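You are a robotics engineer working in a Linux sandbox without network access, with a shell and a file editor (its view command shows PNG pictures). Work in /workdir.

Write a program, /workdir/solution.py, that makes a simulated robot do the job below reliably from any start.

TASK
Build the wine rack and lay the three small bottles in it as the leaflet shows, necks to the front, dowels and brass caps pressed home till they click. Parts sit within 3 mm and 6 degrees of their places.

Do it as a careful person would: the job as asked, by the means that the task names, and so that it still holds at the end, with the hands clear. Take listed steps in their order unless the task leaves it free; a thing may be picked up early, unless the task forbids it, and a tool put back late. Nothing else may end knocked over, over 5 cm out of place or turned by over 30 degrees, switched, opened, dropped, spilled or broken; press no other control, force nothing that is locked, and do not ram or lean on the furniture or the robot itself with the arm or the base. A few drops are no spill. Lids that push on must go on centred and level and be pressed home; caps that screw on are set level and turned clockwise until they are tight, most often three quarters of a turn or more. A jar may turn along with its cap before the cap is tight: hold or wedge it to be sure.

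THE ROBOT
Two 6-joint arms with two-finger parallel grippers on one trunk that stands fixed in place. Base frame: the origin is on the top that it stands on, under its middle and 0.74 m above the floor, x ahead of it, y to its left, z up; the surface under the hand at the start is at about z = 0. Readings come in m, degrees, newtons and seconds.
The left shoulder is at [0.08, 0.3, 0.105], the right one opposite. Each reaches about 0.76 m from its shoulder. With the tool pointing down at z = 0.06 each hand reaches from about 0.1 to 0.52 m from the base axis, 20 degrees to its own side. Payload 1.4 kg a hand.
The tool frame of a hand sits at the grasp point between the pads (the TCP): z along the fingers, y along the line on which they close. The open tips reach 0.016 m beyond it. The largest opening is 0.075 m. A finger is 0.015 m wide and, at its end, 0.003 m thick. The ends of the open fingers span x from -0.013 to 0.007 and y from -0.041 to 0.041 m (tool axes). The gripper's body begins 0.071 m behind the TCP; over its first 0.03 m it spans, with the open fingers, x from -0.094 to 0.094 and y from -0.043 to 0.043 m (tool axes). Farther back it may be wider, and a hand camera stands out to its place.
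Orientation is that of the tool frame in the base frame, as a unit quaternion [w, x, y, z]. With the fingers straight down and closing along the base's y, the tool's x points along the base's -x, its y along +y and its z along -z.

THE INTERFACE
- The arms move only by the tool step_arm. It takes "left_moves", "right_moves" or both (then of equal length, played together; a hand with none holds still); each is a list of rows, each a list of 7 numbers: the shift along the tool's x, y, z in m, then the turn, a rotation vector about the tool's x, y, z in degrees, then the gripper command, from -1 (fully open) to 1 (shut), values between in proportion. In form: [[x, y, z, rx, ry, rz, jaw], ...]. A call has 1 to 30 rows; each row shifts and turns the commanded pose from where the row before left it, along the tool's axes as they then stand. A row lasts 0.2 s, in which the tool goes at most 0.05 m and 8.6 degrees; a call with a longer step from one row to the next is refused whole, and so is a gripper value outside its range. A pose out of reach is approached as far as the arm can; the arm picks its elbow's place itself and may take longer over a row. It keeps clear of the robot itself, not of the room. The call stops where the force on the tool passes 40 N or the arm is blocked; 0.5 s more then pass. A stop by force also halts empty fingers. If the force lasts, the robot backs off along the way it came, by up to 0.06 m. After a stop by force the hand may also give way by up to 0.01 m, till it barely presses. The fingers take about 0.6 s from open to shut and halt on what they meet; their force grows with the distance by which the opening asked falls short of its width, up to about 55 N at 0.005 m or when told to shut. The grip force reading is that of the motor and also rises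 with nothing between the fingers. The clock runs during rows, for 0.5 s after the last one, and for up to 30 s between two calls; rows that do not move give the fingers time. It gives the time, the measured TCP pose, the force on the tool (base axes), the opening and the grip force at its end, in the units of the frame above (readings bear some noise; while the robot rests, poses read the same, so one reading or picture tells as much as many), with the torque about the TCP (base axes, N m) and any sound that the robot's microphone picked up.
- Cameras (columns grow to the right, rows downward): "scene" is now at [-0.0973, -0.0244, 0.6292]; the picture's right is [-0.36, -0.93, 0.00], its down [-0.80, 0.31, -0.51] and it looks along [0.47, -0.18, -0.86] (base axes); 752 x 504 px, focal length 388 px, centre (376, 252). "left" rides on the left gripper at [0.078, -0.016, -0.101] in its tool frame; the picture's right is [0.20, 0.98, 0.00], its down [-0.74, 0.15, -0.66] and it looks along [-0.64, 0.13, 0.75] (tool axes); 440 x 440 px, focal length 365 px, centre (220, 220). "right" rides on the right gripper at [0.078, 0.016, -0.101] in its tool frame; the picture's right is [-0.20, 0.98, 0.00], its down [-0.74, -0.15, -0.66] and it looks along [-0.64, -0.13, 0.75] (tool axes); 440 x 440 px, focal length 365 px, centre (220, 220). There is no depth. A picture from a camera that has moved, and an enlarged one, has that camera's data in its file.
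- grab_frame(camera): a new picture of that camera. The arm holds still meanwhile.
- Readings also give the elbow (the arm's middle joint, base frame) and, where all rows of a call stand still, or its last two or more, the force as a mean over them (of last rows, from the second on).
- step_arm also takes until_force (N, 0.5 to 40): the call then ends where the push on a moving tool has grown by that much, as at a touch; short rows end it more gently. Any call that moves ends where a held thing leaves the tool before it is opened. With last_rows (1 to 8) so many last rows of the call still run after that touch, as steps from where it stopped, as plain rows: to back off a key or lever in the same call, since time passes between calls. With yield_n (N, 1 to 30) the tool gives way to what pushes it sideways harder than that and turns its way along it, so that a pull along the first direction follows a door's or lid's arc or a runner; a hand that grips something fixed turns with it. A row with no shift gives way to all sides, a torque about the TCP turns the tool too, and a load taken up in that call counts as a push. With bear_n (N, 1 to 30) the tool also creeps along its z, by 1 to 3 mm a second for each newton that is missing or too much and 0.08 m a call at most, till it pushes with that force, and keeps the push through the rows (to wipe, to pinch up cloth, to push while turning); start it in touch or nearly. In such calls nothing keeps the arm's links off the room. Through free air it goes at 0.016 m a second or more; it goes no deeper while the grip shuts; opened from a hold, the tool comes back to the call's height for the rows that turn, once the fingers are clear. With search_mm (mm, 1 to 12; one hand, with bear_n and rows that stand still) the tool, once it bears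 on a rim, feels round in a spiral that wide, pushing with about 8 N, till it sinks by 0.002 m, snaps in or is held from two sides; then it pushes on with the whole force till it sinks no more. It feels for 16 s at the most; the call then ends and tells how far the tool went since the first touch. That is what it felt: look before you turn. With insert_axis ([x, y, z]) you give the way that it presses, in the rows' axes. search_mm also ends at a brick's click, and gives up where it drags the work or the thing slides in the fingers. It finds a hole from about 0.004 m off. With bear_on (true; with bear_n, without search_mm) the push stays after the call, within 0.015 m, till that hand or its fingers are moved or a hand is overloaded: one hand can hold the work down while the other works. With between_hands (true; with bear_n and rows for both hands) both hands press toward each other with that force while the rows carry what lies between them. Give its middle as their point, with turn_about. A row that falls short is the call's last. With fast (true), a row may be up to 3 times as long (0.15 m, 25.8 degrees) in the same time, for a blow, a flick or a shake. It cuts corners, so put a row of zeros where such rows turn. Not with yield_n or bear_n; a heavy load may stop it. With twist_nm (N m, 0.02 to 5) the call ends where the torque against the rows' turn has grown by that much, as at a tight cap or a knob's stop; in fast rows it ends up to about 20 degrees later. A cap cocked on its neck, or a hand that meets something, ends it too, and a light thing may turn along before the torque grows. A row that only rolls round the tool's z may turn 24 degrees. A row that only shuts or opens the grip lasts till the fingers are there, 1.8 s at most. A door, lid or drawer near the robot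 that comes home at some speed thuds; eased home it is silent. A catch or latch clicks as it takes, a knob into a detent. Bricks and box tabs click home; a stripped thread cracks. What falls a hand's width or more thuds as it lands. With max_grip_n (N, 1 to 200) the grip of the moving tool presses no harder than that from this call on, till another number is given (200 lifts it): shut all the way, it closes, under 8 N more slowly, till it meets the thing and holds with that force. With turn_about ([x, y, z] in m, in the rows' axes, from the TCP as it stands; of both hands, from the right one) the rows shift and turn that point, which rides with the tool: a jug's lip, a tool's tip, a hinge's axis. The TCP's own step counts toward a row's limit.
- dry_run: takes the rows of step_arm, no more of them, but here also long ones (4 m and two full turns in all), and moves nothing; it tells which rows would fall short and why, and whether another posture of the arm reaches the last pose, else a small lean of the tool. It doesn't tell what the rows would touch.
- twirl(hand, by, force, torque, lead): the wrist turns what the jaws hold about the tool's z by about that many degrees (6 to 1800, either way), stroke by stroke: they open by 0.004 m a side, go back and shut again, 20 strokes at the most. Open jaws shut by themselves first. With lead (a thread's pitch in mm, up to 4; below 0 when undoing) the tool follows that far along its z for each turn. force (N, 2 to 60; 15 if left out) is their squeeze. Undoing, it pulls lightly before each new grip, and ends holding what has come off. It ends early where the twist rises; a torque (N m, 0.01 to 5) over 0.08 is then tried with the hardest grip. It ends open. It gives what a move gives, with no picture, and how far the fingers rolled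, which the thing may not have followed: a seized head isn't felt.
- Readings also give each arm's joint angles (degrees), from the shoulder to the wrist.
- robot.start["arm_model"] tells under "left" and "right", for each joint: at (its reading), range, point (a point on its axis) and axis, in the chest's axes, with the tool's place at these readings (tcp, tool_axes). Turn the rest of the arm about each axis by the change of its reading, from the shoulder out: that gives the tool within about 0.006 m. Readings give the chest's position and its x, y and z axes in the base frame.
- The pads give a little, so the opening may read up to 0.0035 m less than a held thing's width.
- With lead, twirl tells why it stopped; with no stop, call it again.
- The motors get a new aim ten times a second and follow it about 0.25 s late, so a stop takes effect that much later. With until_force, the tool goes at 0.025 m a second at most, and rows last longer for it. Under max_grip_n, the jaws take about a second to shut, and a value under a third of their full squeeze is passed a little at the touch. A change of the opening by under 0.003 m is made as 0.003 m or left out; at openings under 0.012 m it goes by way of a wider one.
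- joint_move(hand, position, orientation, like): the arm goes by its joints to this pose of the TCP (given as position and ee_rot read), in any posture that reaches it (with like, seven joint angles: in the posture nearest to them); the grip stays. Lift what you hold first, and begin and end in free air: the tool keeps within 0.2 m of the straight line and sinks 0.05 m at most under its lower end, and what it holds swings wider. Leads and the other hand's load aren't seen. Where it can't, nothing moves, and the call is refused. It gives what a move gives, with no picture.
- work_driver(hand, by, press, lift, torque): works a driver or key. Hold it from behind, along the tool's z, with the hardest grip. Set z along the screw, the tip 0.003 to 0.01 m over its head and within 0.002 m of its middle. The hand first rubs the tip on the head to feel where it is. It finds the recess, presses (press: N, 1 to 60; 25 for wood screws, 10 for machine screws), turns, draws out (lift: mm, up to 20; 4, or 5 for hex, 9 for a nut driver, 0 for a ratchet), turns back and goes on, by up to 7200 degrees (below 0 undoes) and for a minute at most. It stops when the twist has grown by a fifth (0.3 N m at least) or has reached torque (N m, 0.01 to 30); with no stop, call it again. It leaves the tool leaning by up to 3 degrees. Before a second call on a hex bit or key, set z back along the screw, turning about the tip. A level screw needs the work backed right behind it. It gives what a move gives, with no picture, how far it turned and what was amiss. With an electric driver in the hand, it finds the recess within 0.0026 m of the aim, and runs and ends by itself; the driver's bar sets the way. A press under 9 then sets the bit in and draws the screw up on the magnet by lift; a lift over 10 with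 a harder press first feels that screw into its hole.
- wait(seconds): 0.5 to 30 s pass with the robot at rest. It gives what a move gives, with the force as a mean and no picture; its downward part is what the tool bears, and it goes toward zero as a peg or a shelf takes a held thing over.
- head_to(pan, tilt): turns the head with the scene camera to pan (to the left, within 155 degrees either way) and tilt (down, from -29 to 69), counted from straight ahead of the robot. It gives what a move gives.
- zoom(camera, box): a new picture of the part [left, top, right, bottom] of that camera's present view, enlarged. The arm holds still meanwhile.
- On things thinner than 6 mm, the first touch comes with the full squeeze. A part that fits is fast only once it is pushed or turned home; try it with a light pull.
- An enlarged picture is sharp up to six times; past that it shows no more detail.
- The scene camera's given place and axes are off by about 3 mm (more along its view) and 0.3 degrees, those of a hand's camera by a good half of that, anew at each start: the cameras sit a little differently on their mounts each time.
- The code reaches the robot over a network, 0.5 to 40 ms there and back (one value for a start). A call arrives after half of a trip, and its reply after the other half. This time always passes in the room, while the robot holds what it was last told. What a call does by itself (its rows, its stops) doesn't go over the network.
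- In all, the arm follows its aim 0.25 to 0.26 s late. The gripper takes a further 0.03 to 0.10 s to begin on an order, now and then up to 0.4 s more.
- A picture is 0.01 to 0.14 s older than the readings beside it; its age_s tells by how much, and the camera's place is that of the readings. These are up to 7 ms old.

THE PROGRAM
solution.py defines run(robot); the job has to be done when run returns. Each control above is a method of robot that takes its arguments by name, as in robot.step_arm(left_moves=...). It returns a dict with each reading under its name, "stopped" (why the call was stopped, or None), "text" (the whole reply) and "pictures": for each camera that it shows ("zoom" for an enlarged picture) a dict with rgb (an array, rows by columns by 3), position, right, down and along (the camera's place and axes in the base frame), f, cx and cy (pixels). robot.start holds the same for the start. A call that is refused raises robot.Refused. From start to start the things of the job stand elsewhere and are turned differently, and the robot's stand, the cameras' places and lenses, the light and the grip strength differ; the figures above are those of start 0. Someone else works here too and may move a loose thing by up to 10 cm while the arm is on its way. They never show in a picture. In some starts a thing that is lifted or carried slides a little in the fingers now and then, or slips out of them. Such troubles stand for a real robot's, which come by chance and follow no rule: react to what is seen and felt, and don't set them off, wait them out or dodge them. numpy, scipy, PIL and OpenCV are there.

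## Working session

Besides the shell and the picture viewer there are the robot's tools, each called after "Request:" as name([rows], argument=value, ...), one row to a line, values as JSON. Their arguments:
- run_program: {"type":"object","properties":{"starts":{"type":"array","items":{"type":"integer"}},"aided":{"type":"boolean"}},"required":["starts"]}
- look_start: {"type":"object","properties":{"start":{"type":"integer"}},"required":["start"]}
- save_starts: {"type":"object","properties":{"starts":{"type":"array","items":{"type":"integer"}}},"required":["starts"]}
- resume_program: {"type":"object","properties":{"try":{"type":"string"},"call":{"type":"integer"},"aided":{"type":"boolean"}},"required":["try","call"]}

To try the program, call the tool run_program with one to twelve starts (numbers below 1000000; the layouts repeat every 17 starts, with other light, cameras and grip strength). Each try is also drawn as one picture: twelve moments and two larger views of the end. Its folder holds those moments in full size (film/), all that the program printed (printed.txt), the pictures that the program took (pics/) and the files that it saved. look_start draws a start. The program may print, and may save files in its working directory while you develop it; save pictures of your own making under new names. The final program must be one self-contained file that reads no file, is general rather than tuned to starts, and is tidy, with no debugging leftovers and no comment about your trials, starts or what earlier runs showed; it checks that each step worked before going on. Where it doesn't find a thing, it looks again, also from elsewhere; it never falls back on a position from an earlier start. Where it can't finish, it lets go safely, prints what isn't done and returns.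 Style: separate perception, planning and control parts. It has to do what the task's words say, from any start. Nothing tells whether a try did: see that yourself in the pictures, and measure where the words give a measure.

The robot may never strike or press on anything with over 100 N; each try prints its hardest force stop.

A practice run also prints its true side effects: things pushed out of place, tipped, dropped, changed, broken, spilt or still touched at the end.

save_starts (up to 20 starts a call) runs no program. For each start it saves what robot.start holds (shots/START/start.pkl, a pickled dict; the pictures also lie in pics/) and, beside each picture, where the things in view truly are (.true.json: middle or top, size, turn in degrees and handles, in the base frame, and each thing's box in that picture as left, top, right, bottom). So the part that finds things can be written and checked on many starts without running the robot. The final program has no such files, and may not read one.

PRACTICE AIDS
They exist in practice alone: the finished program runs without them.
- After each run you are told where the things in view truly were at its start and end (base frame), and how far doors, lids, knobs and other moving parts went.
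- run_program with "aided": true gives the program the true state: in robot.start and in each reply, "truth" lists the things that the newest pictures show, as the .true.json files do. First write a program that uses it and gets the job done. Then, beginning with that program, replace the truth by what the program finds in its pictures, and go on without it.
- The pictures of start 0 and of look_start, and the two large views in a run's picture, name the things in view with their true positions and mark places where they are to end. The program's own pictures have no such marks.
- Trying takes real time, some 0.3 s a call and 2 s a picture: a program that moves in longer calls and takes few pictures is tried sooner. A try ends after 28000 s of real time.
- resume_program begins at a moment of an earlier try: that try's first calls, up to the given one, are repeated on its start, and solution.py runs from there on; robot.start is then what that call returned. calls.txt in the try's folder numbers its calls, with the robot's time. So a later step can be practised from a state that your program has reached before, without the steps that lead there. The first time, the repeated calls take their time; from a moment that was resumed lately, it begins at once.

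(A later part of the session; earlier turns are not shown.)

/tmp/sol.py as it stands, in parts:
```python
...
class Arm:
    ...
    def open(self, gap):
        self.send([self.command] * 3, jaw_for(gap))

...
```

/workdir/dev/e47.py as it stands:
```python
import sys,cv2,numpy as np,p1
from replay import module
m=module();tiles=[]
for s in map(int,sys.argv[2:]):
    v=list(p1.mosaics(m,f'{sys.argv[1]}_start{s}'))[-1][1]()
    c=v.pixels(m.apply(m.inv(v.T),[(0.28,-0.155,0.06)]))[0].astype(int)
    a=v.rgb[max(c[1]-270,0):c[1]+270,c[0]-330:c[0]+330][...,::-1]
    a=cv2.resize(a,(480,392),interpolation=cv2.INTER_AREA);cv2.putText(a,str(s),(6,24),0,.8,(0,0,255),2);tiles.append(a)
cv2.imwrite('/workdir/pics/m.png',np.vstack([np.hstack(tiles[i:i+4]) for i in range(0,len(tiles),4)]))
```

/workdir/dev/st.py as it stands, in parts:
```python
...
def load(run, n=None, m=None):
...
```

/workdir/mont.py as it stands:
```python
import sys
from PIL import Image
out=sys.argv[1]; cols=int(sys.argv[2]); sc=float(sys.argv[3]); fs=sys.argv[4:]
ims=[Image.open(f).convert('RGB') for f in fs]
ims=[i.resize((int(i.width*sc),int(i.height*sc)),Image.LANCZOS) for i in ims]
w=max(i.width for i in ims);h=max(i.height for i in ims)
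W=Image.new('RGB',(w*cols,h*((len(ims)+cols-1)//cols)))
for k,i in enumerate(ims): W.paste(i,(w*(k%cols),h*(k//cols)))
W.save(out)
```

Request:
run_program(starts=[695,696,697,698,699,700,701,702,703,704,705,706])

```text
start 695: the program ran to its end; ended at 881 s after 652 calls; force stops 0; side effects: none; picture: runs/048_start695/film.png
truly, at the start (base frame, m): limestone plinth middle [0.365, -0.157, 0.008], turned 102.0 degrees; rack post middle [0.268, 0.199, 0.051], turned 33.0 degrees; rack post middle [0.263, 0.156, 0.051], turned -90.0 degrees; rack post middle [0.175, 0.084, 0.042], turned -72.0 degrees; rack post middle [0.245, 0.045, 0.051], turned -53.0 degrees; two bottle back rail middle [0.313, 0.125, 0.019], turned -90.0 degrees; two bottle neck rail middle [0.361, 0.125, 0.025], turned -90.0 degrees; one bottle back rail middle [0.409, 0.125, 0.019], turned -90.0 degrees; one bottle neck rail middle [0.457, 0.125, 0.025], turned -90.0 degrees; small merlot bottle middle [0.375, -0.425, 0.043], turned -90.0 degrees; small chardonnay bottle middle [0.375, -0.345, 0.043], turned -90.0 degrees; beech dowel middle [0.212, 0.218, 0.035], turned -90.0 degrees; brass post cap middle [0.223, -0.332, 0.02], turned -90.0 degrees; beech dowel middle [0.212, 0.156, 0.035], turned -90.0 degrees; beech dowel middle [0.212, 0.094, 0.035], turned -90.0 degrees; beech dowel middle [0.239, -0.027, 0.006], turned 126.0 degrees
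truly, at the end (base frame, m): limestone plinth middle [0.291, -0.151, 0.008], turned 92.0 degrees; rack post middle [0.234, -0.247, 0.078], turned -42.0 degrees; rack post middle [0.228, -0.057, 0.078], turned -105.0 degrees; rack post middle [0.353, -0.243, 0.078], turned -177.0 degrees; rack post middle [0.349, -0.054, 0.078], turned -83.0 degrees; two bottle back rail middle [0.351, -0.149, 0.026], turned -88.0 degrees; two bottle neck rail middle [0.231, -0.152, 0.032], turned -88.0 degrees; one bottle back rail middle [0.351, -0.149, 0.096], turned -89.0 degrees; one bottle neck rail middle [0.231, -0.152, 0.102], turned -88.0 degrees; small merlot bottle middle [0.29, -0.151, 0.12], turned -88.0 degrees; small rose bottle middle [0.29, -0.114, 0.05], turned -88.0 degrees; small chardonnay bottle middle [0.292, -0.188, 0.05], turned -88.0 degrees; brass post cap middle [0.349, -0.054, 0.117], turned -15.0 degrees; brass post cap middle [0.353, -0.243, 0.117], turned -30.0 degrees; brass post cap middle [0.228, -0.057, 0.117], turned 0.0 degrees; brass post cap middle [0.234, -0.247, 0.117], turned 152.0 degrees
Trouble: the dowel is not where it was.
The rack is built and the three bottles lie in it.

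start 696: the program ran to its end; ended at 901 s after 643 calls; force stops 0; side effects: none; picture: runs/048_start696/film.png
truly, at the start (base frame, m): limestone plinth middle [0.218, -0.129, 0.008], turned 171.0 degrees; rack post middle [0.263, 0.189, 0.051], turned 73.0 degrees; rack post middle [0.177, 0.14, 0.042], turned 111.0 degrees; rack post middle [0.176, 0.093, 0.042], turned 36.0 degrees; rack post middle [0.263, 0.032, 0.051], turned -90.0 degrees; two bottle back rail middle [0.313, 0.125, 0.019], turned -90.0 degrees; two bottle neck rail middle [0.361, 0.125, 0.025], turned -90.0 degrees; one bottle back rail middle [0.409, 0.125, 0.019], turned -90.0 degrees; one bottle neck rail middle [0.457, 0.125, 0.025], turned -90.0 degrees; small merlot bottle middle [0.375, -0.425, 0.043], turned -90.0 degrees; small chardonnay bottle middle [0.375, -0.345, 0.043], turned -90.0 degrees; beech dowel middle [0.212, 0.218, 0.035], turned -90.0 degrees; brass post cap middle [0.223, -0.332, 0.02], turned -90.0 degrees; beech dowel middle [0.212, 0.156, 0.035], turned -90.0 degrees; beech dowel middle [0.212, 0.094, 0.035], turned -90.0 degrees; beech dowel middle [0.224, 0.007, 0.015], turned 63.0 degrees
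truly, at the end (base frame, m): limestone plinth middle [0.294, -0.149, 0.008], turned -92.0 degrees; rack post middle [0.231, -0.242, 0.078], turned -2.0 degrees; rack post middle [0.353, -0.246, 0.078], turned 19.0 degrees; rack post middle [0.237, -0.053, 0.078], turned 20.0 degrees; rack post middle [0.355, -0.056, 0.078], turned -106.0 degrees; two bottle back rail middle [0.354, -0.151, 0.026], turned -91.0 degrees; two bottle neck rail middle [0.234, -0.148, 0.032], turned -92.0 degrees; one bottle back rail middle [0.354, -0.151, 0.096], turned -91.0 degrees; one bottle neck rail middle [0.235, -0.147, 0.102], turned -92.0 degrees; small merlot bottle middle [0.294, -0.149, 0.12], turned -92.0 degrees; small rose bottle middle [0.294, -0.112, 0.05], turned -91.0 degrees; small chardonnay bottle middle [0.294, -0.186, 0.05], turned -91.0 degrees; brass post cap middle [0.355, -0.056, 0.117], turned 1.0 degrees; brass post cap middle [0.237, -0.053, 0.117], turned 15.0 degrees; brass post cap middle [0.353, -0.246, 0.117], turned 164.0 degrees; brass post cap middle [0.231, -0.242, 0.117], turned 127.0 degrees
The rack is built and the three bottles lie in it.

start 697: the program ran to its end; ended at 1009 s after 737 calls; force stops 0; side effects: none; picture: runs/048_start697/film.png
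truly, at the start (base frame, m): limestone plinth middle [0.203, -0.131, 0.008], turned -17.0 degrees; rack post middle [0.263, 0.218, 0.051], turned -90.0 degrees; rack post middle [0.263, 0.156, 0.051], turned -90.0 degrees; rack post middle [0.263, 0.094, 0.051], turned -90.0 degrees; rack post middle [0.371, -0.019, 0.042], turned 98.0 degrees; two bottle back rail middle [0.313, 0.125, 0.019], turned -90.0 degrees; two bottle neck rail middle [0.361, 0.125, 0.025], turned -90.0 degrees; one bottle back rail middle [0.409, 0.125, 0.019], turned -90.0 degrees; one bottle neck rail middle [0.457, 0.125, 0.025], turned -90.0 degrees; small merlot bottle middle [0.375, -0.425, 0.043], turned -90.0 degrees; small chardonnay bottle middle [0.375, -0.345, 0.043], turned -90.0 degrees; beech dowel middle [0.212, 0.218, 0.035], turned -90.0 degrees; brass post cap middle [0.206, -0.335, 0.02], turned -15.0 degrees; beech dowel middle [0.212, 0.156, 0.035], turned -90.0 degrees; beech dowel middle [0.212, 0.094, 0.035], turned -90.0 degrees; beech dowel middle [0.212, 0.032, 0.035], turned -90.0 degrees
truly, at the end (base frame, m): limestone plinth middle [0.295, -0.15, 0.008], turned 89.0 degrees; rack post middle [0.233, -0.244, 0.078], turned 179.0 degrees; rack post middle [0.353, -0.246, 0.078], turned 179.0 degrees; rack post middle [0.356, -0.057, 0.078], turned -106.0 degrees; rack post middle [0.238, -0.053, 0.078], turned 143.0 degrees; two bottle back rail middle [0.355, -0.151, 0.026], turned -91.0 degrees; two bottle neck rail middle [0.235, -0.149, 0.032], turned -91.0 degrees; one bottle back rail middle [0.355, -0.151, 0.096], turned -91.0 degrees; one bottle neck rail middle [0.236, -0.149, 0.102], turned -91.0 degrees; small merlot bottle middle [0.295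, -0.15, 0.12], turned -91.0 degrees; small rose bottle middle [0.295, -0.113, 0.05], turned -91.0 degrees; small chardonnay bottle middle [0.294, -0.187, 0.05], turned -91.0 degrees; brass post cap middle [0.356, -0.057, 0.117], turned 75.0 degrees; brass post cap middle [0.238, -0.053, 0.117], turned 30.0 degrees; brass post cap middle [0.353, -0.246, 0.117], turned -30.0 degrees; brass post cap middle [0.233, -0.244, 0.117], turned -59.0 degrees
Trouble: the top neck rail is not where it was.
The rack is built and the three bottles lie in it.

start 698: the program ran to its end; ended at 1031 s after 714 calls; force stops 0; side effects: none; picture: runs/048_start698/film.png
truly, at the start (base frame, m): limestone plinth middle [0.355, -0.158, 0.008], turned -170.0 degrees; rack post middle [0.263, 0.218, 0.051], turned -90.0 degrees; rack post middle [0.248, 0.165, 0.051], turned 100.0 degrees; rack post middle [0.252, 0.113, 0.051], turned 44.0 degrees; rack post middle [0.188, -0.043, 0.042], turned 64.0 degrees; two bottle back rail middle [0.313, 0.125, 0.019], turned -90.0 degrees; two bottle neck rail middle [0.366, 0.114, 0.025], turned -91.0 degrees; one bottle back rail middle [0.409, 0.125, 0.019], turned -90.0 degrees; one bottle neck rail middle [0.474, 0.233, 0.025], turned 97.0 degrees; small merlot bottle middle [0.375, -0.425, 0.043], turned -90.0 degrees; small chardonnay bottle middle [0.375, -0.345, 0.043], turned -90.0 degrees; beech dowel middle [0.212, 0.218, 0.035], turned -90.0 degrees; brass post cap middle [0.223, -0.332, 0.02], turned -90.0 degrees; beech dowel middle [0.212, 0.156, 0.035], turned -90.0 degrees; beech dowel middle [0.212, 0.094, 0.035], turned -90.0 degrees; beech dowel middle [0.194, 0.011, 0.015], turned 22.0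 degrees
truly, at the end (base frame, m): limestone plinth middle [0.295, -0.149, 0.008], turned -90.0 degrees; rack post middle [0.235, -0.245, 0.078], turned -180.0 degrees; rack post middle [0.356, -0.245, 0.078], turned 26.0 degrees; rack post middle [0.235, -0.055, 0.078], turned 30.0 degrees; rack post middle [0.353, -0.054, 0.078], turned 49.0 degrees; two bottle back rail middle [0.355, -0.15, 0.026], turned -90.0 degrees; two bottle neck rail middle [0.235, -0.15, 0.032], turned -90.0 degrees; one bottle back rail middle [0.354, -0.15, 0.096], turned -89.0 degrees; one bottle neck rail middle [0.235, -0.149, 0.102], turned 90.0 degrees; small merlot bottle middle [0.294, -0.149, 0.12], turned -90.0 degrees; small rose bottle middle [0.294, -0.113, 0.05], turned -90.0 degrees; small chardonnay bottle middle [0.295, -0.187, 0.05], turned -90.0 degrees; brass post cap middle [0.353, -0.054, 0.117], turned 0.0 degrees; brass post cap middle [0.235, -0.055, 0.117], turned 30.0 degrees; brass post cap middle [0.356, -0.245, 0.117], turned -29.0 degrees; brass post cap middle [0.235, -0.245, 0.117], turned 45.0 degrees
Trouble: the low neck rail is not where it was.
The rack is built and the three bottles lie in it.

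start 699: the program ran to its end; ended at 907 s after 679 calls; force stops 0; side effects: none; picture: runs/048_start699/film.png
truly, at the start (base frame, m): limestone plinth middle [0.31, -0.161, 0.008], turned 158.0 degrees; rack post middle [0.263, 0.218, 0.051], turned -90.0 degrees; rack post middle [0.263, 0.156, 0.051], turned -90.0 degrees; rack post middle [0.263, 0.094, 0.051], turned -90.0 degrees; rack post middle [0.265, -0.047, 0.025], turned -10.0 degrees; two bottle back rail middle [0.313, 0.125, 0.019], turned -90.0 degrees; two bottle neck rail middle [0.361, 0.125, 0.025], turned -90.0 degrees; one bottle back rail middle [0.409, 0.125, 0.019], turned -90.0 degrees; one bottle neck rail middle [0.457, 0.125, 0.025], turned -90.0 degrees; small merlot bottle middle [0.375, -0.425, 0.043], turned -90.0 degrees; small chardonnay bottle middle [0.375, -0.345, 0.043], turned -90.0 degrees; beech dowel middle [0.212, 0.218, 0.035], turned -90.0 degrees; brass post cap middle [0.223, -0.332, 0.02], turned -90.0 degrees; beech dowel middle [0.212, 0.156, 0.035], turned -90.0 degrees; beech dowel middle [0.212, 0.094, 0.035], turned -90.0 degrees; beech dowel middle [0.193, -0.035, 0.006], turned 67.0 degrees
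truly, at the end (base frame, m): limestone plinth middle [0.294, -0.148, 0.008], turned -92.0 degrees; rack post middle [0.231, -0.242, 0.078], turned 178.0 degrees; rack post middle [0.352, -0.245, 0.078], turned -149.0 degrees; rack post middle [0.355, -0.055, 0.078], turned -105.0 degrees; rack post middle [0.235, -0.051, 0.078], turned -177.0 degrees; two bottle back rail middle [0.354, -0.15, 0.026], turned -91.0 degrees; two bottle neck rail middle [0.234, -0.147, 0.032], turned -92.0 degrees; one bottle back rail middle [0.354, -0.15, 0.096], turned -91.0 degrees; one bottle neck rail middle [0.234, -0.146, 0.102], turned -91.0 degrees; small merlot bottle middle [0.293, -0.148, 0.12], turned -92.0 degrees; small rose bottle middle [0.295, -0.111, 0.05], turned -91.0 degrees; small chardonnay bottle middle [0.294, -0.185, 0.05], turned -91.0 degrees; brass post cap middle [0.355, -0.055, 0.117], turned -15.0 degrees; brass post cap middle [0.235, -0.051, 0.117], turned 16.0 degrees; brass post cap middle [0.352, -0.245, 0.117], turned -137.0 degrees; brass post cap middle [0.231, -0.242, 0.117], turned 15.0 degrees
The rack is built and the three bottles lie in it.

start 700: the program ran to its end; ended at 873 s after 640 calls; force stops 0; side effects: none; picture: runs/048_start700/film.png
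truly, at the start (base frame, m): limestone plinth middle [0.311, -0.185, 0.008], turned -177.0 degrees; rack post middle [0.263, 0.218, 0.051], turned -90.0 degrees; rack post middle [0.262, 0.175, 0.051], turned -124.0 degrees; rack post middle [0.263, 0.094, 0.051], turned -90.0 degrees; rack post middle [0.399, -0.053, 0.042], turned -104.0 degrees; two bottle back rail middle [0.318, 0.218, 0.019], turned 93.0 degrees; two bottle neck rail middle [0.361, 0.125, 0.025], turned -90.0 degrees; one bottle back rail middle [0.409, 0.125, 0.019], turned -90.0 degrees; one bottle neck rail middle [0.463, 0.139, 0.025], turned -96.0 degrees; small merlot bottle middle [0.368, -0.432, 0.043], turned -93.0 degrees; small chardonnay bottle middle [0.373, -0.352, 0.043], turned -93.0 degrees; beech dowel middle [0.212, 0.218, 0.035], turned -90.0 degrees; brass post cap middle [0.222, -0.33, 0.02], turned -93.0 degrees; beech dowel middle [0.212, 0.156, 0.035], turned -90.0 degrees; beech dowel middle [0.212, 0.094, 0.035], turned -90.0 degrees; beech dowel middle [0.212, 0.032, 0.035], turned -90.0 degrees
truly, at the end (base frame, m): limestone plinth middle [0.291, -0.152, 0.008], turned -92.0 degrees; rack post middle [0.228, -0.245, 0.078], turned 179.0 degrees; rack post middle [0.348, -0.25, 0.078], turned 146.0 degrees; rack post middle [0.354, -0.059, 0.078], turned -106.0 degrees; rack post middle [0.235, -0.054, 0.078], turned -44.0 degrees; two bottle back rail middle [0.351, -0.154, 0.026], turned 88.0 degrees; two bottle neck rail middle [0.231, -0.15, 0.032], turned -92.0 degrees; one bottle back rail middle [0.352, -0.154, 0.096], turned -92.0 degrees; one bottle neck rail middle [0.231, -0.15, 0.102], turned -92.0 degrees; small merlot bottle middle [0.291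, -0.152, 0.12], turned -92.0 degrees; small rose bottle middle [0.293, -0.115, 0.05], turned -92.0 degrees; small chardonnay bottle middle [0.29, -0.189, 0.05], turned -92.0 degrees; brass post cap middle [0.354, -0.059, 0.117], turned -3.0 degrees; brass post cap middle [0.235, -0.054, 0.117], turned 12.0 degrees; brass post cap middle [0.348, -0.25, 0.117], turned -33.0 degrees; brass post cap middle [0.227, -0.245, 0.117], turned -18.0 degrees
The rack is built and the three bottles lie in it.

start 701: the program ran to its end; ended at 869 s after 629 calls; force stops 0; side effects: none; picture: runs/048_start701/film.png
truly, at the start (base frame, m): limestone plinth middle [0.296, -0.207, 0.008], turned -86.0 degrees; rack post middle [0.257, 0.147, 0.051], turned -87.0 degrees; rack post middle [0.255, 0.089, 0.051], turned 19.0 degrees; rack post middle [0.176, 0.173, 0.042], turned 20.0 degrees; rack post middle [0.241, -0.09, 0.026], turned 70.0 degrees; two bottle back rail middle [0.313, 0.075, 0.019], turned -90.0 degrees; two bottle neck rail middle [0.361, 0.075, 0.025], turned -90.0 degrees; one bottle back rail middle [0.409, 0.075, 0.019], turned -90.0 degrees; one bottle neck rail middle [0.457, 0.075, 0.025], turned -90.0 degrees; small merlot bottle middle [0.375, -0.471, 0.043], turned -89.0 degrees; small rose bottle middle [0.376, -0.551, 0.043], turned -89.0 degrees; small chardonnay bottle middle [0.373, -0.391, 0.043], turned -89.0 degrees; beech dowel middle [0.212, 0.168, 0.035], turned -90.0 degrees; beech dowel middle [0.212, 0.106, 0.035], turned -90.0 degrees; beech dowel middle [0.212, 0.044, 0.035], turned -90.0 degrees; brass post cap middle [0.223, -0.505, 0.02], turned -89.0 degrees
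truly, at the end (base frame, m): limestone plinth middle [0.297, -0.207, 0.008], turned -86.0 degrees; rack post middle [0.228, -0.116, 0.078], turned -118.0 degrees; rack post middle [0.363, -0.297, 0.078], turned -42.0 degrees; rack post middle [0.244, -0.306, 0.078], turned -86.0 degrees; rack post middle [0.349, -0.108, 0.078], turned -84.0 degrees; two bottle back rail middle [0.356, -0.203, 0.026], turned -86.0 degrees; two bottle neck rail middle [0.236, -0.212, 0.032], turned -86.0 degrees; one bottle back rail middle [0.356, -0.202, 0.096], turned -86.0 degrees; one bottle neck rail middle [0.236, -0.212, 0.102], turned -85.0 degrees; small merlot bottle middle [0.297, -0.207, 0.12], turned -86.0 degrees; small rose bottle middle [0.295, -0.17, 0.05], turned -86.0 degrees; small chardonnay bottle middle [0.299, -0.244, 0.05], turned -86.0 degrees; beech dowel middle [0.244, -0.307, 0.028], turned -152.0 degrees; brass post cap middle [0.349, -0.108, 0.117], turned 164.0 degrees; brass post cap middle [0.363, -0.297, 0.117], turned -43.0 degrees; brass post cap middle [0.229, -0.116, 0.117], turned 16.0 degrees
The rack is built and the three bottles lie in it.

start 702: the program ran to its end; ended at 583 s after 362 calls; force stops 0; side effects: none; picture: runs/048_start702/film.png
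truly, at the start (base frame, m): limestone plinth middle [0.246, -0.099, 0.008], turned -89.0 degrees; rack post middle [0.125, 0.199, 0.042], turned 65.0 degrees; rack post middle [0.187, 0.275, 0.051], turned 9.0 degrees; rack post middle [0.213, 0.144, 0.051], turned -90.0 degrees; rack post middle [0.39, -0.002, 0.042], turned -124.0 degrees; two bottle back rail middle [0.263, 0.175, 0.019], turned -90.0 degrees; two bottle neck rail middle [0.311, 0.175, 0.025], turned -90.0 degrees; one bottle back rail middle [0.359, 0.175, 0.019], turned -90.0 degrees; one bottle neck rail middle [0.446, 0.259, 0.022], turned 77.0 degrees; small merlot bottle middle [0.32, -0.375, 0.043], turned -91.0 degrees; small rose bottle middle [0.319, -0.455, 0.043], turned -91.0 degrees; small chardonnay bottle middle [0.321, -0.295, 0.043], turned -91.0 degrees; beech dowel middle [0.13, 0.234, 0.006], turned 179.0 degrees; brass post cap middle [0.169, -0.28, 0.02], turned -91.0 degrees; beech dowel middle [0.162, 0.206, 0.035], turned -90.0 degrees; beech dowel middle [0.162, 0.144, 0.035], turned -90.0 degrees
truly, at the end (base frame, m): limestone plinth middle [0.246, -0.099, 0.008], turned -89.0 degrees; rack post middle [0.341, 0.334, 0.042], turned 95.0 degrees; rack post middle [0.312, 0.395, 0.042], turned 8.0 degrees; rack post middle [0.213, 0.144, 0.051], turned -90.0 degrees; rack post middle [0.39, -0.002, 0.042], turned -124.0 degrees; two bottle back rail middle [0.263, 0.175, 0.019], turned -90.0 degrees; two bottle neck rail middle [0.311, 0.175, 0.025], turned -90.0 degrees; one bottle back rail middle [0.359, 0.175, 0.019], turned -90.0 degrees; one bottle neck rail middle [0.446, 0.259, 0.022], turned 77.0 degrees; small merlot bottle middle [0.32, -0.375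, 0.043], turned -91.0 degrees; small rose bottle middle [0.319, -0.455, 0.043], turned -91.0 degrees; small chardonnay bottle middle [0.321, -0.295, 0.043], turned -91.0 degrees; beech dowel middle [0.108, 0.307, 0.006], turned 179.0 degrees; brass post cap middle [0.169, -0.28, 0.02], turned -91.0 degrees; beech dowel middle [0.307, -0.193, 0.028], turned -105.0 degrees; brass post cap middle [0.168, -0.342, 0.02], turned -91.0 degrees
Trouble: the dowel is not where it was.
Trouble: the dowel is nowhere to be seen.
Trouble: there is no way to fit the dowel.
Trouble: there is no way to fit the dowel.
Trouble: there is no way to fit the dowel.
Trouble: there is no way to fit the dowel.
Trouble: there is no way to fit the dowel.
Trouble: there is no way to fit the dowel.
Trouble: there is no way to fit the dowel.
Trouble: there is no way to fit the dowel.
Not done: a dowel is not in its place.
Not done: a low back rail is not in its place.
Not done: a low neck rail is not in its place.
Not done: a rose is not in its place.
Not done: a chardonnay is not in its place.
Not done: a post is not in its place.
Not done: a post is not in its place.
Not done: a post is not in its place.
Not done: a post is not in its place.
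Not done: a top back rail is not in its place.
Not done: a top neck rail is not in its place.
Not done: a cap is not in its place.
Not done: a cap is not in its place.
Not done: a cap is not in its place.
Not done: a cap is not in its place.
Not done: a merlot is not in its place.

start 703: the program ran to its end; ended at 855 s after 625 calls; force stops 0; side effects: none; picture: runs/048_start703/film.png
truly, at the start (base frame, m): limestone plinth middle [0.199, -0.111, 0.008], turned 10.0 degrees; rack post middle [0.263, 0.218, 0.051], turned -90.0 degrees; rack post middle [0.257, 0.163, 0.051], turned -67.0 degrees; rack post middle [0.263, 0.094, 0.051], turned -90.0 degrees; rack post middle [0.263, 0.032, 0.051], turned -90.0 degrees; two bottle back rail middle [0.313, 0.125, 0.019], turned -90.0 degrees; two bottle neck rail middle [0.361, 0.125, 0.025], turned -90.0 degrees; one bottle back rail middle [0.409, 0.125, 0.019], turned -90.0 degrees; one bottle neck rail middle [0.457, 0.125, 0.025], turned -90.0 degrees; small merlot bottle middle [0.375, -0.425, 0.043], turned -90.0 degrees; small rose bottle middle [0.375, -0.505, 0.043], turned -90.0 degrees; small chardonnay bottle middle [0.375, -0.345, 0.043], turned -90.0 degrees; beech dowel middle [0.212, 0.218, 0.035], turned -90.0 degrees; brass post cap middle [0.223, -0.332, 0.02], turned -90.0 degrees; beech dowel middle [0.212, 0.156, 0.035], turned -90.0 degrees; beech dowel middle [0.212, 0.094, 0.035], turned -90.0 degrees
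truly, at the end (base frame, m): limestone plinth middle [0.294, -0.15, 0.008], turned 89.0 degrees; rack post middle [0.233, -0.245, 0.078], turned 177.0 degrees; rack post middle [0.354, -0.246, 0.078], turned -138.0 degrees; rack post middle [0.236, -0.055, 0.078], turned -90.0 degrees; rack post middle [0.354, -0.056, 0.078], turned -107.0 degrees; two bottle back rail middle [0.354, -0.15, 0.026], turned -90.0 degrees; two bottle neck rail middle [0.234, -0.149, 0.032], turned -91.0 degrees; one bottle back rail middle [0.354, -0.151, 0.096], turned -90.0 degrees; one bottle neck rail middle [0.234, -0.15, 0.102], turned -91.0 degrees; small merlot bottle middle [0.294, -0.15, 0.12], turned -91.0 degrees; small rose bottle middle [0.294, -0.113, 0.05], turned -91.0 degrees; small chardonnay bottle middle [0.295, -0.187, 0.05], turned -91.0 degrees; brass post cap middle [0.354, -0.056, 0.117], turned 15.0 degrees; brass post cap middle [0.236, -0.055, 0.117], turned 30.0 degrees; brass post cap middle [0.354, -0.246, 0.117], turned 46.0 degrees; brass post cap middle [0.233, -0.245, 0.117], turned 45.0 degrees
The rack is built and the three bottles lie in it.

start 704: the program ran to its end; ended at 888 s after 647 calls; force stops 0; side effects: none; picture: runs/048_start704/film.png
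truly, at the start (base frame, m): limestone plinth middle [0.307, -0.161, 0.008], turned -91.0 degrees; rack post middle [0.263, 0.218, 0.051], turned -90.0 degrees; rack post middle [0.263, 0.156, 0.051], turned -90.0 degrees; rack post middle [0.175, 0.163, 0.042], turned 69.0 degrees; rack post middle [0.257, -0.04, 0.027], turned -179.0 degrees; two bottle back rail middle [0.313, 0.125, 0.019], turned -90.0 degrees; two bottle neck rail middle [0.361, 0.125, 0.025], turned -90.0 degrees; one bottle back rail middle [0.409, 0.125, 0.019], turned -90.0 degrees; one bottle neck rail middle [0.465, 0.188, 0.025], turned 87.0 degrees; small merlot bottle middle [0.375, -0.425, 0.043], turned -90.0 degrees; small chardonnay bottle middle [0.375, -0.345, 0.043], turned -90.0 degrees; beech dowel middle [0.212, 0.218, 0.035], turned -90.0 degrees; brass post cap middle [0.223, -0.332, 0.02], turned -90.0 degrees; beech dowel middle [0.212, 0.156, 0.035], turned -90.0 degrees; beech dowel middle [0.158, 0.099, 0.006], turned 2.0 degrees; beech dowel middle [0.212, 0.032, 0.035], turned -90.0 degrees
truly, at the end (base frame, m): limestone plinth middle [0.307, -0.16, 0.008], turned -91.0 degrees; rack post middle [0.245, -0.253, 0.078], turned -165.0 degrees; rack post middle [0.365, -0.258, 0.078], turned 179.0 degrees; rack post middle [0.249, -0.064, 0.078], turned 39.0 degrees; rack post middle [0.37, -0.068, 0.078], turned 26.0 degrees; two bottle back rail middle [0.368, -0.163, 0.026], turned -91.0 degrees; two bottle neck rail middle [0.247, -0.159, 0.032], turned -91.0 degrees; one bottle back rail middle [0.367, -0.163, 0.096], turned -91.0 degrees; one bottle neck rail middle [0.247, -0.159, 0.102], turned 89.0 degrees; small merlot bottle middle [0.306, -0.161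, 0.12], turned -92.0 degrees; small rose bottle middle [0.309, -0.124, 0.05], turned -92.0 degrees; small chardonnay bottle middle [0.308, -0.198, 0.05], turned -92.0 degrees; brass post cap middle [0.37, -0.068, 0.117], turned -15.0 degrees; brass post cap middle [0.365, -0.258, 0.117], turned -30.0 degrees; brass post cap middle [0.249, -0.064, 0.117], turned 0.0 degrees; brass post cap middle [0.245, -0.253, 0.117], turned -164.0 degrees
The rack is built and the three bottles lie in it.

start 705: the program ran to its end; ended at 1046 s after 797 calls; force stops 0; side effects: none; picture: runs/048_start705/film.png
truly, at the start (base frame, m): limestone plinth middle [0.228, -0.125, 0.008], turned -174.0 degrees; rack post middle [0.264, 0.217, 0.051], turned -92.0 degrees; rack post middle [0.262, 0.155, 0.051], turned -92.0 degrees; rack post middle [0.248, 0.084, 0.051], turned -89.0 degrees; rack post middle [0.25, 0.004, 0.051], turned 80.0 degrees; two bottle back rail middle [0.31, 0.122, 0.019], turned -92.0 degrees; two bottle neck rail middle [0.358, 0.12, 0.025], turned -92.0 degrees; one bottle back rail middle [0.406, 0.118, 0.019], turned -92.0 degrees; one bottle neck rail middle [0.454, 0.116, 0.025], turned -92.0 degrees; small merlot bottle middle [0.367, -0.413, 0.043], turned -86.0 degrees; small chardonnay bottle middle [0.362, -0.334, 0.043], turned -86.0 degrees; beech dowel middle [0.213, 0.219, 0.035], turned -92.0 degrees; brass post cap middle [0.21, -0.33, 0.02], turned -86.0 degrees; beech dowel middle [0.211, 0.157, 0.035], turned -92.0 degrees; beech dowel middle [0.208, 0.095, 0.035], turned -92.0 degrees; beech dowel middle [0.235, 0.04, 0.015], turned -46.0 degrees
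truly, at the end (base frame, m): limestone plinth middle [0.29, -0.147, 0.008], turned -89.0 degrees; rack post middle [0.232, -0.243, 0.078], turned 176.0 degrees; rack post middle [0.229, -0.053, 0.078], turned -108.0 degrees; rack post middle [0.348, -0.051, 0.078], turned -104.0 degrees; rack post middle [0.353, -0.241, 0.078], turned 20.0 degrees; two bottle back rail middle [0.351, -0.146, 0.026], turned -89.0 degrees; two bottle neck rail middle [0.23, -0.149, 0.032], turned -89.0 degrees; one bottle back rail middle [0.351, -0.146, 0.096], turned -88.0 degrees; one bottle neck rail middle [0.231, -0.148, 0.102], turned -89.0 degrees; small merlot bottle middle [0.289, -0.147, 0.12], turned -89.0 degrees; small rose bottle middle [0.288, -0.111, 0.05], turned -89.0 degrees; small chardonnay bottle middle [0.291, -0.185, 0.05], turned -89.0 degrees; brass post cap middle [0.348, -0.051, 0.117], turned 4.0 degrees; brass post cap middle [0.353, -0.241, 0.117], turned -11.0 degrees; brass post cap middle [0.229, -0.053, 0.117], turned 95.0 degrees; brass post cap middle [0.232, -0.243, 0.117], turned -42.0 degrees
The rack is built and the three bottles lie in it.

start 706: the program ran to its end; ended at 868 s after 643 calls; force stops 0; side effects: none; picture: runs/048_start706/film.png
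truly, at the start (base frame, m): limestone plinth middle [0.261, -0.209, 0.008], turned 13.0 degrees; rack post middle [0.258, 0.169, 0.051], turned -88.0 degrees; rack post middle [0.26, 0.107, 0.051], turned -88.0 degrees; rack post middle [0.253, 0.052, 0.051], turned 87.0 degrees; rack post middle [0.248, -0.004, 0.051], turned 106.0 degrees; two bottle back rail middle [0.311, 0.078, 0.019], turned -88.0 degrees; two bottle neck rail middle [0.359, 0.079, 0.025], turned -88.0 degrees; one bottle back rail middle [0.407, 0.08, 0.019], turned -88.0 degrees; one bottle neck rail middle [0.467, 0.142, 0.025], turned -98.0 degrees; small merlot bottle middle [0.369, -0.476, 0.043], turned -90.0 degrees; small rose bottle middle [0.369, -0.556, 0.043], turned -90.0 degrees; small chardonnay bottle middle [0.37, -0.396, 0.043], turned -90.0 degrees; beech dowel middle [0.207, 0.168, 0.035], turned -88.0 degrees; beech dowel middle [0.209, 0.106, 0.035], turned -88.0 degrees; beech dowel middle [0.211, 0.044, 0.035], turned -88.0 degrees; brass post cap middle [0.218, -0.507, 0.02], turned -90.0 degrees
truly, at the end (base frame, m): limestone plinth middle [0.292, -0.197, 0.008], turned 90.0 degrees; rack post middle [0.233, -0.293, 0.078], turned -178.0 degrees; rack post middle [0.232, -0.103, 0.078], turned -103.0 degrees; rack post middle [0.353, -0.292, 0.078], turned 28.0 degrees; rack post middle [0.353, -0.102, 0.078], turned 75.0 degrees; two bottle back rail middle [0.353, -0.197, 0.026], turned -90.0 degrees; two bottle neck rail middle [0.233, -0.198, 0.032], turned -90.0 degrees; one bottle back rail middle [0.353, -0.196, 0.096], turned -90.0 degrees; one bottle neck rail middle [0.233, -0.197, 0.102], turned -90.0 degrees; small merlot bottle middle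 [0.292, -0.197, 0.12], turned -90.0 degrees; small rose bottle middle [0.292, -0.16, 0.05], turned -89.0 degrees; small chardonnay bottle middle [0.294, -0.234, 0.05], turned -89.0 degrees; brass post cap middle [0.352, -0.102, 0.117], turned 29.0 degrees; brass post cap middle [0.353, -0.292, 0.117], turned -45.0 degrees; brass post cap middle [0.232, -0.103, 0.117], turned 15.0 degrees; brass post cap middle [0.233, -0.293, 0.117], turned -30.0 degrees
The rack is built and the three bottles lie in it.
```

```bash
cd /workdir/dev && python e47.py 048 $(seq 695 706); ls ../runs/048_start702/pics | wc -l; ls ../runs/048_start702/pics/*.png | xargs -n1 basename | sort -n | tr '\n' ' ' | sed 's/.png//g'
```

```text
294
000_left 000_right 000_scene 011_scene 012_zoom 013_zoom 014_zoom 015_zoom 016_zoom 017_zoom 022_right 026_right 030_right 033_right 040_left 043_left 052_right 058_right 061_right 064_zoom 065_zoom 080_right 084_right 090_right 093_right 095_zoom 096_zoom 111_right 115_right 125_right 129_right 131_zoom 132_zoom 145_right 146_zoom 147_zoom 155_left 160_left 163_left 170_left 174_left 179_left 182_left 189_left 195_left 197_left 212_scene 213_zoom 214_zoom 215_zoom 216_zoom 217_zoom 218_zoom 221_zoom 224_right 225_zoom 233_scene 234_zoom 235_zoom 236_zoom 237_zoom 238_zoom 239_zoom 244_right 247_right 251_right 254_right 259_left 263_left 271_scene 272_zoom 273_zoom 274_zoom 275_zoom 276_zoom 277_zoom 281_right 284_right 288_right 291_right 296_left 299_left 300_zoom 301_zoom 309_scene 310_zoom 311_zoom 312_zoom 313_zoom 314_zoom 315_zoom 317_zoom 318_zoom 323_scene 324_zoom 325_zoom 326_zoom 327_zoom 328_zoom 329_zoom 332_zoom 333_zoom 338_scene 339_zoom 340_zoom 341_zoom 342_zoom 343_zoom 344_zoom 346_zoom 347_zoom 350_scene 351_zoom 352_zoom 353_zoom 354_zoom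 355_zoom 356_zoom 359_zoom 360_zoom 363_scene 364_zoom 365_zoom 366_zoom 367_zoom 368_zoom 369_zoom 371_zoom 372_zoom 376_scene 377_zoom 378_zoom 379_zoom 380_zoom 381_zoom 382_zoom 385_zoom 386_zoom 389_scene 390_zoom 391_zoom 392_zoom 393_zoom 394_zoom 395_zoom 397_zoom 398_zoom 
```

View /workdir/pics/m.png

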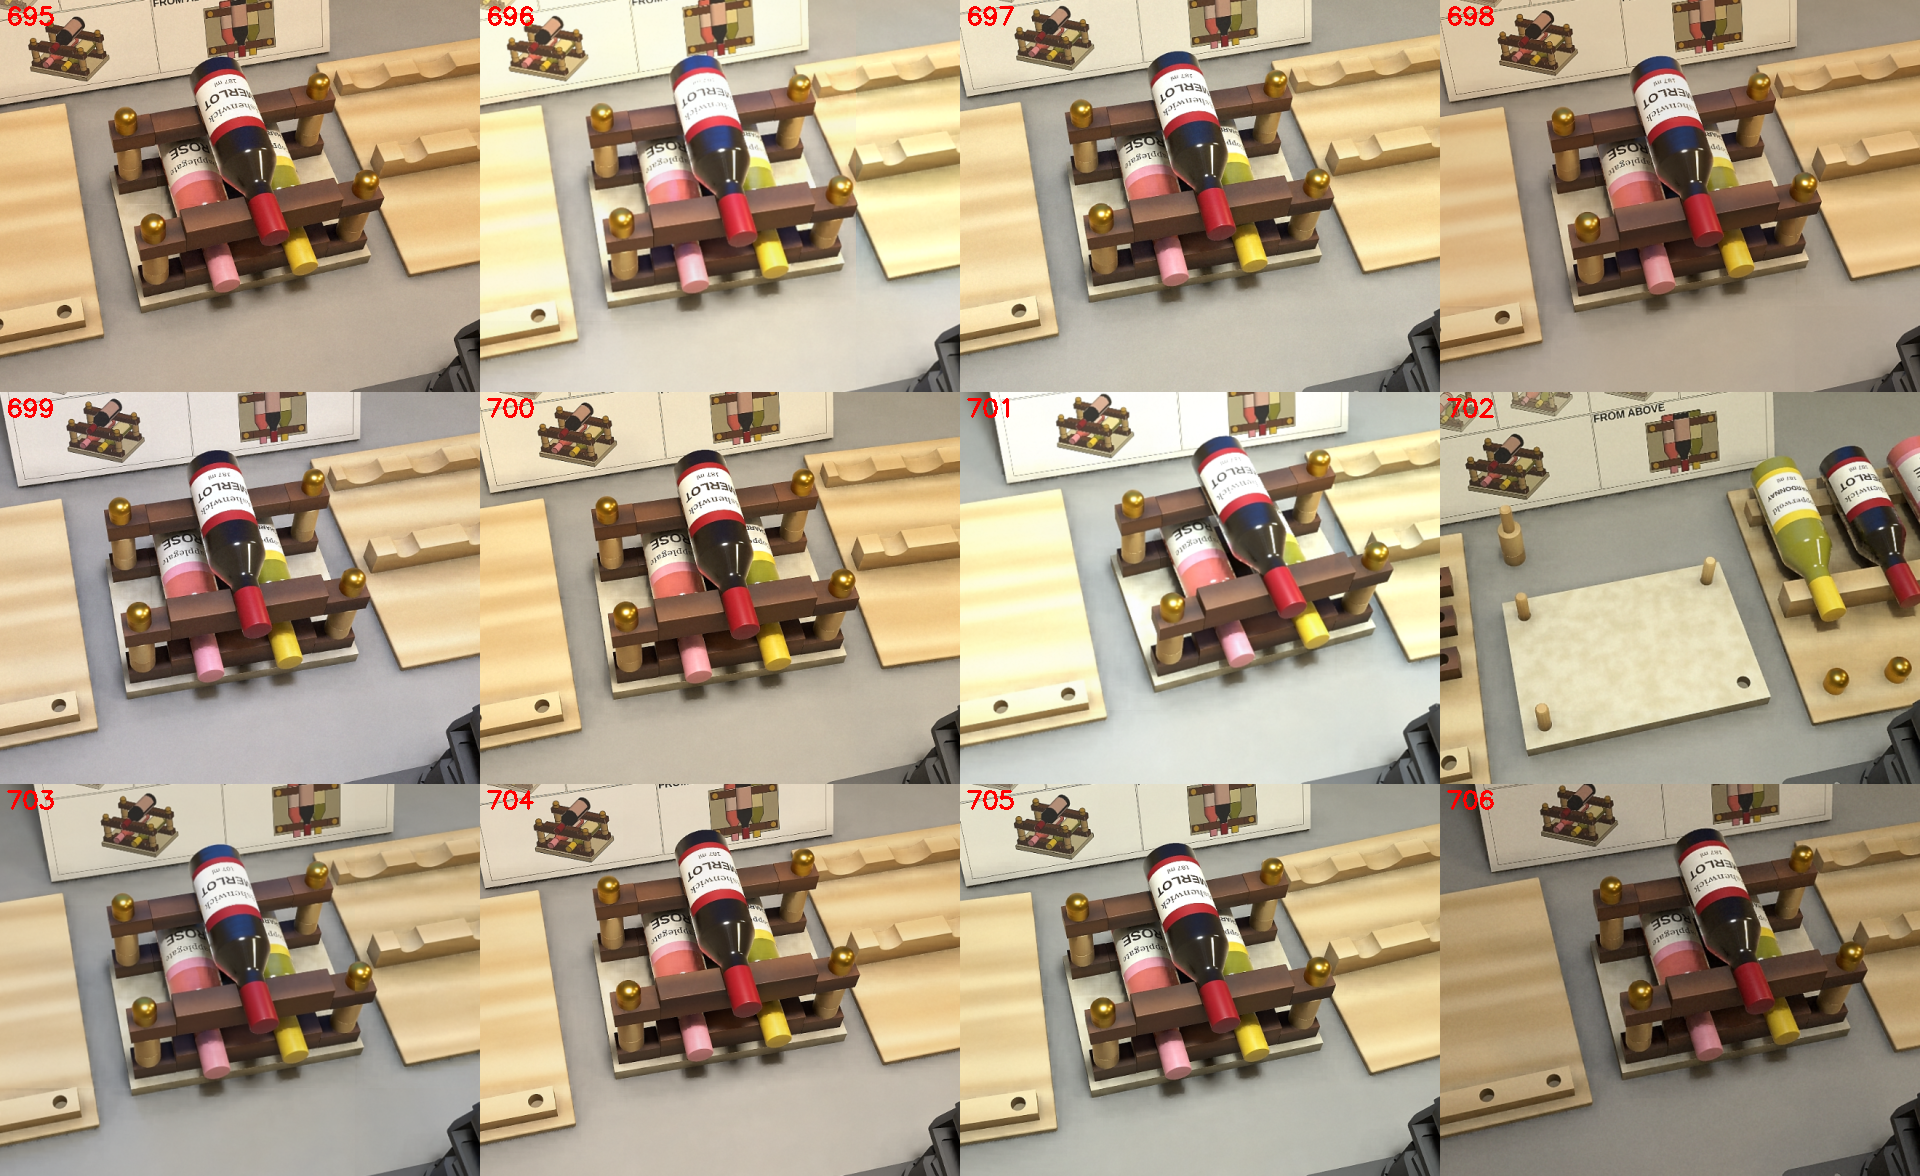

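View /workdir/runs/048_start702/film.png

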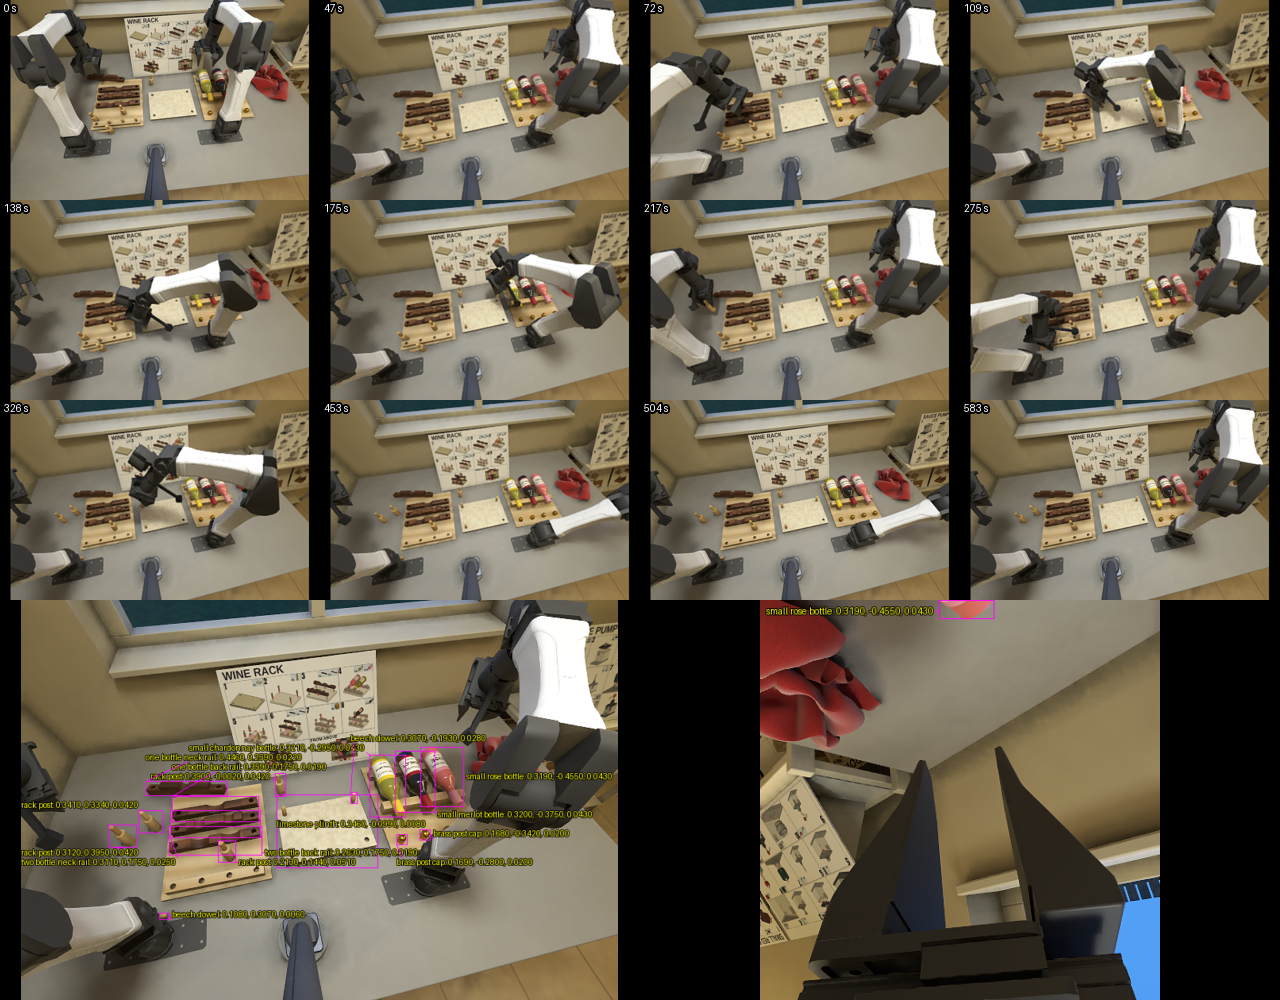

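```bash
cd /workdir && P=runs/048_start702/pics; python mont.py pics/m.png 4 1.05 $P/170_left.png $P/174_left.png $P/179_left.png $P/182_left.png $P/189_left.png $P/195_left.png $P/197_left.png $P/299_left.png; sed -n '160,200p' runs/048_start702/calls.txt | tr '\n' ';'; python - <<'E'
import json,numpy as np
for n in (179,182,189,195,197):
    d=json.load(open(f'/workdir/runs/048_start702/pics/{n}_left.json'));print(n,d)
E
```

```text
160 247.1 s step_arm;161 248.6 s step_arm;162 248.9 s grab_frame;163 258.9 s joint_move;164 260.1 s step_arm;165 261.4 s step_arm;166 264.6 s step_arm;167 264.9 s grab_frame;168 266.4 s step_arm;169 266.7 s grab_frame;170 267.9 s step_arm;171 268.8 s step_arm;172 269.7 s step_arm;173 271.1 s step_arm;174 272.2 s step_arm;175 274.7 s step_arm;176 276.0 s step_arm;177 277.8 s step_arm;178 278.6 s joint_move;179 281.9 s step_arm;180 282.7 s joint_move;181 286.8 s step_arm;182 287.5 s step_arm;183 287.5 s grab_frame;184 287.5 s zoom;185 287.6 s zoom;186 287.6 s zoom;187 287.6 s zoom;188 287.7 s zoom;189 287.7 s zoom;190 294.1 s step_arm;191 294.8 s step_arm;192 295.1 s zoom;193 296.2 s joint_move;194 298.1 s step_arm;195 298.4 s grab_frame;196 298.9 s zoom;197 300.0 s step_arm;198 301.9 s step_arm;199 302.7 s joint_move;200 304.4 s step_arm;179 {'position': [0.1166, 0.2338, 0.1938], 'right': [-0.5028, 0.8644, 0.0066], 'down': [0.626, 0.3589, 0.6922], 'along': [0.5961, 0.3522, -0.7215], 'f': 364.8, 'cx': 220.0, 'cy': 220.0, 'age_s': 0.131}
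182 {'position': [0.2421, 0.3559, 0.1856], 'right': [-0.508, 0.8607, 0.0359], 'down': [0.638, 0.3479, 0.687], 'along': [0.5788, 0.3719, -0.7257], 'f': 364.8, 'cx': 220.0, 'cy': 220.0, 'age_s': 0.122}
189 {'position': [0.2401, 0.3533, 0.1849], 'right': [-0.4955, 0.8678, 0.0392], 'down': [0.6452, 0.3374, 0.6854], 'along': [0.5816, 0.3649, -0.7271], 'f': 364.8, 'cx': 220.0, 'cy': 220.0, 'age_s': 0.13}
195 {'position': [0.1611, 0.1583, 0.0988], 'right': [-0.9576, -0.0385, 0.2854], 'down': [0.2332, 0.4777, 0.847], 'along': [-0.1689, 0.8777, -0.4485], 'f': 364.8, 'cx': 220.0, 'cy': 220.0, 'age_s': 0.128}
197 {'position': [0.1634, 0.1602, 0.0905], 'right': [-0.9594, -0.0546, 0.2767], 'down': [0.218, 0.4792, 0.8501], 'along': [-0.179, 0.876, -0.4479], 'f': 364.8, 'cx': 220.0, 'cy': 220.0, 'age_s': 0.133}
```

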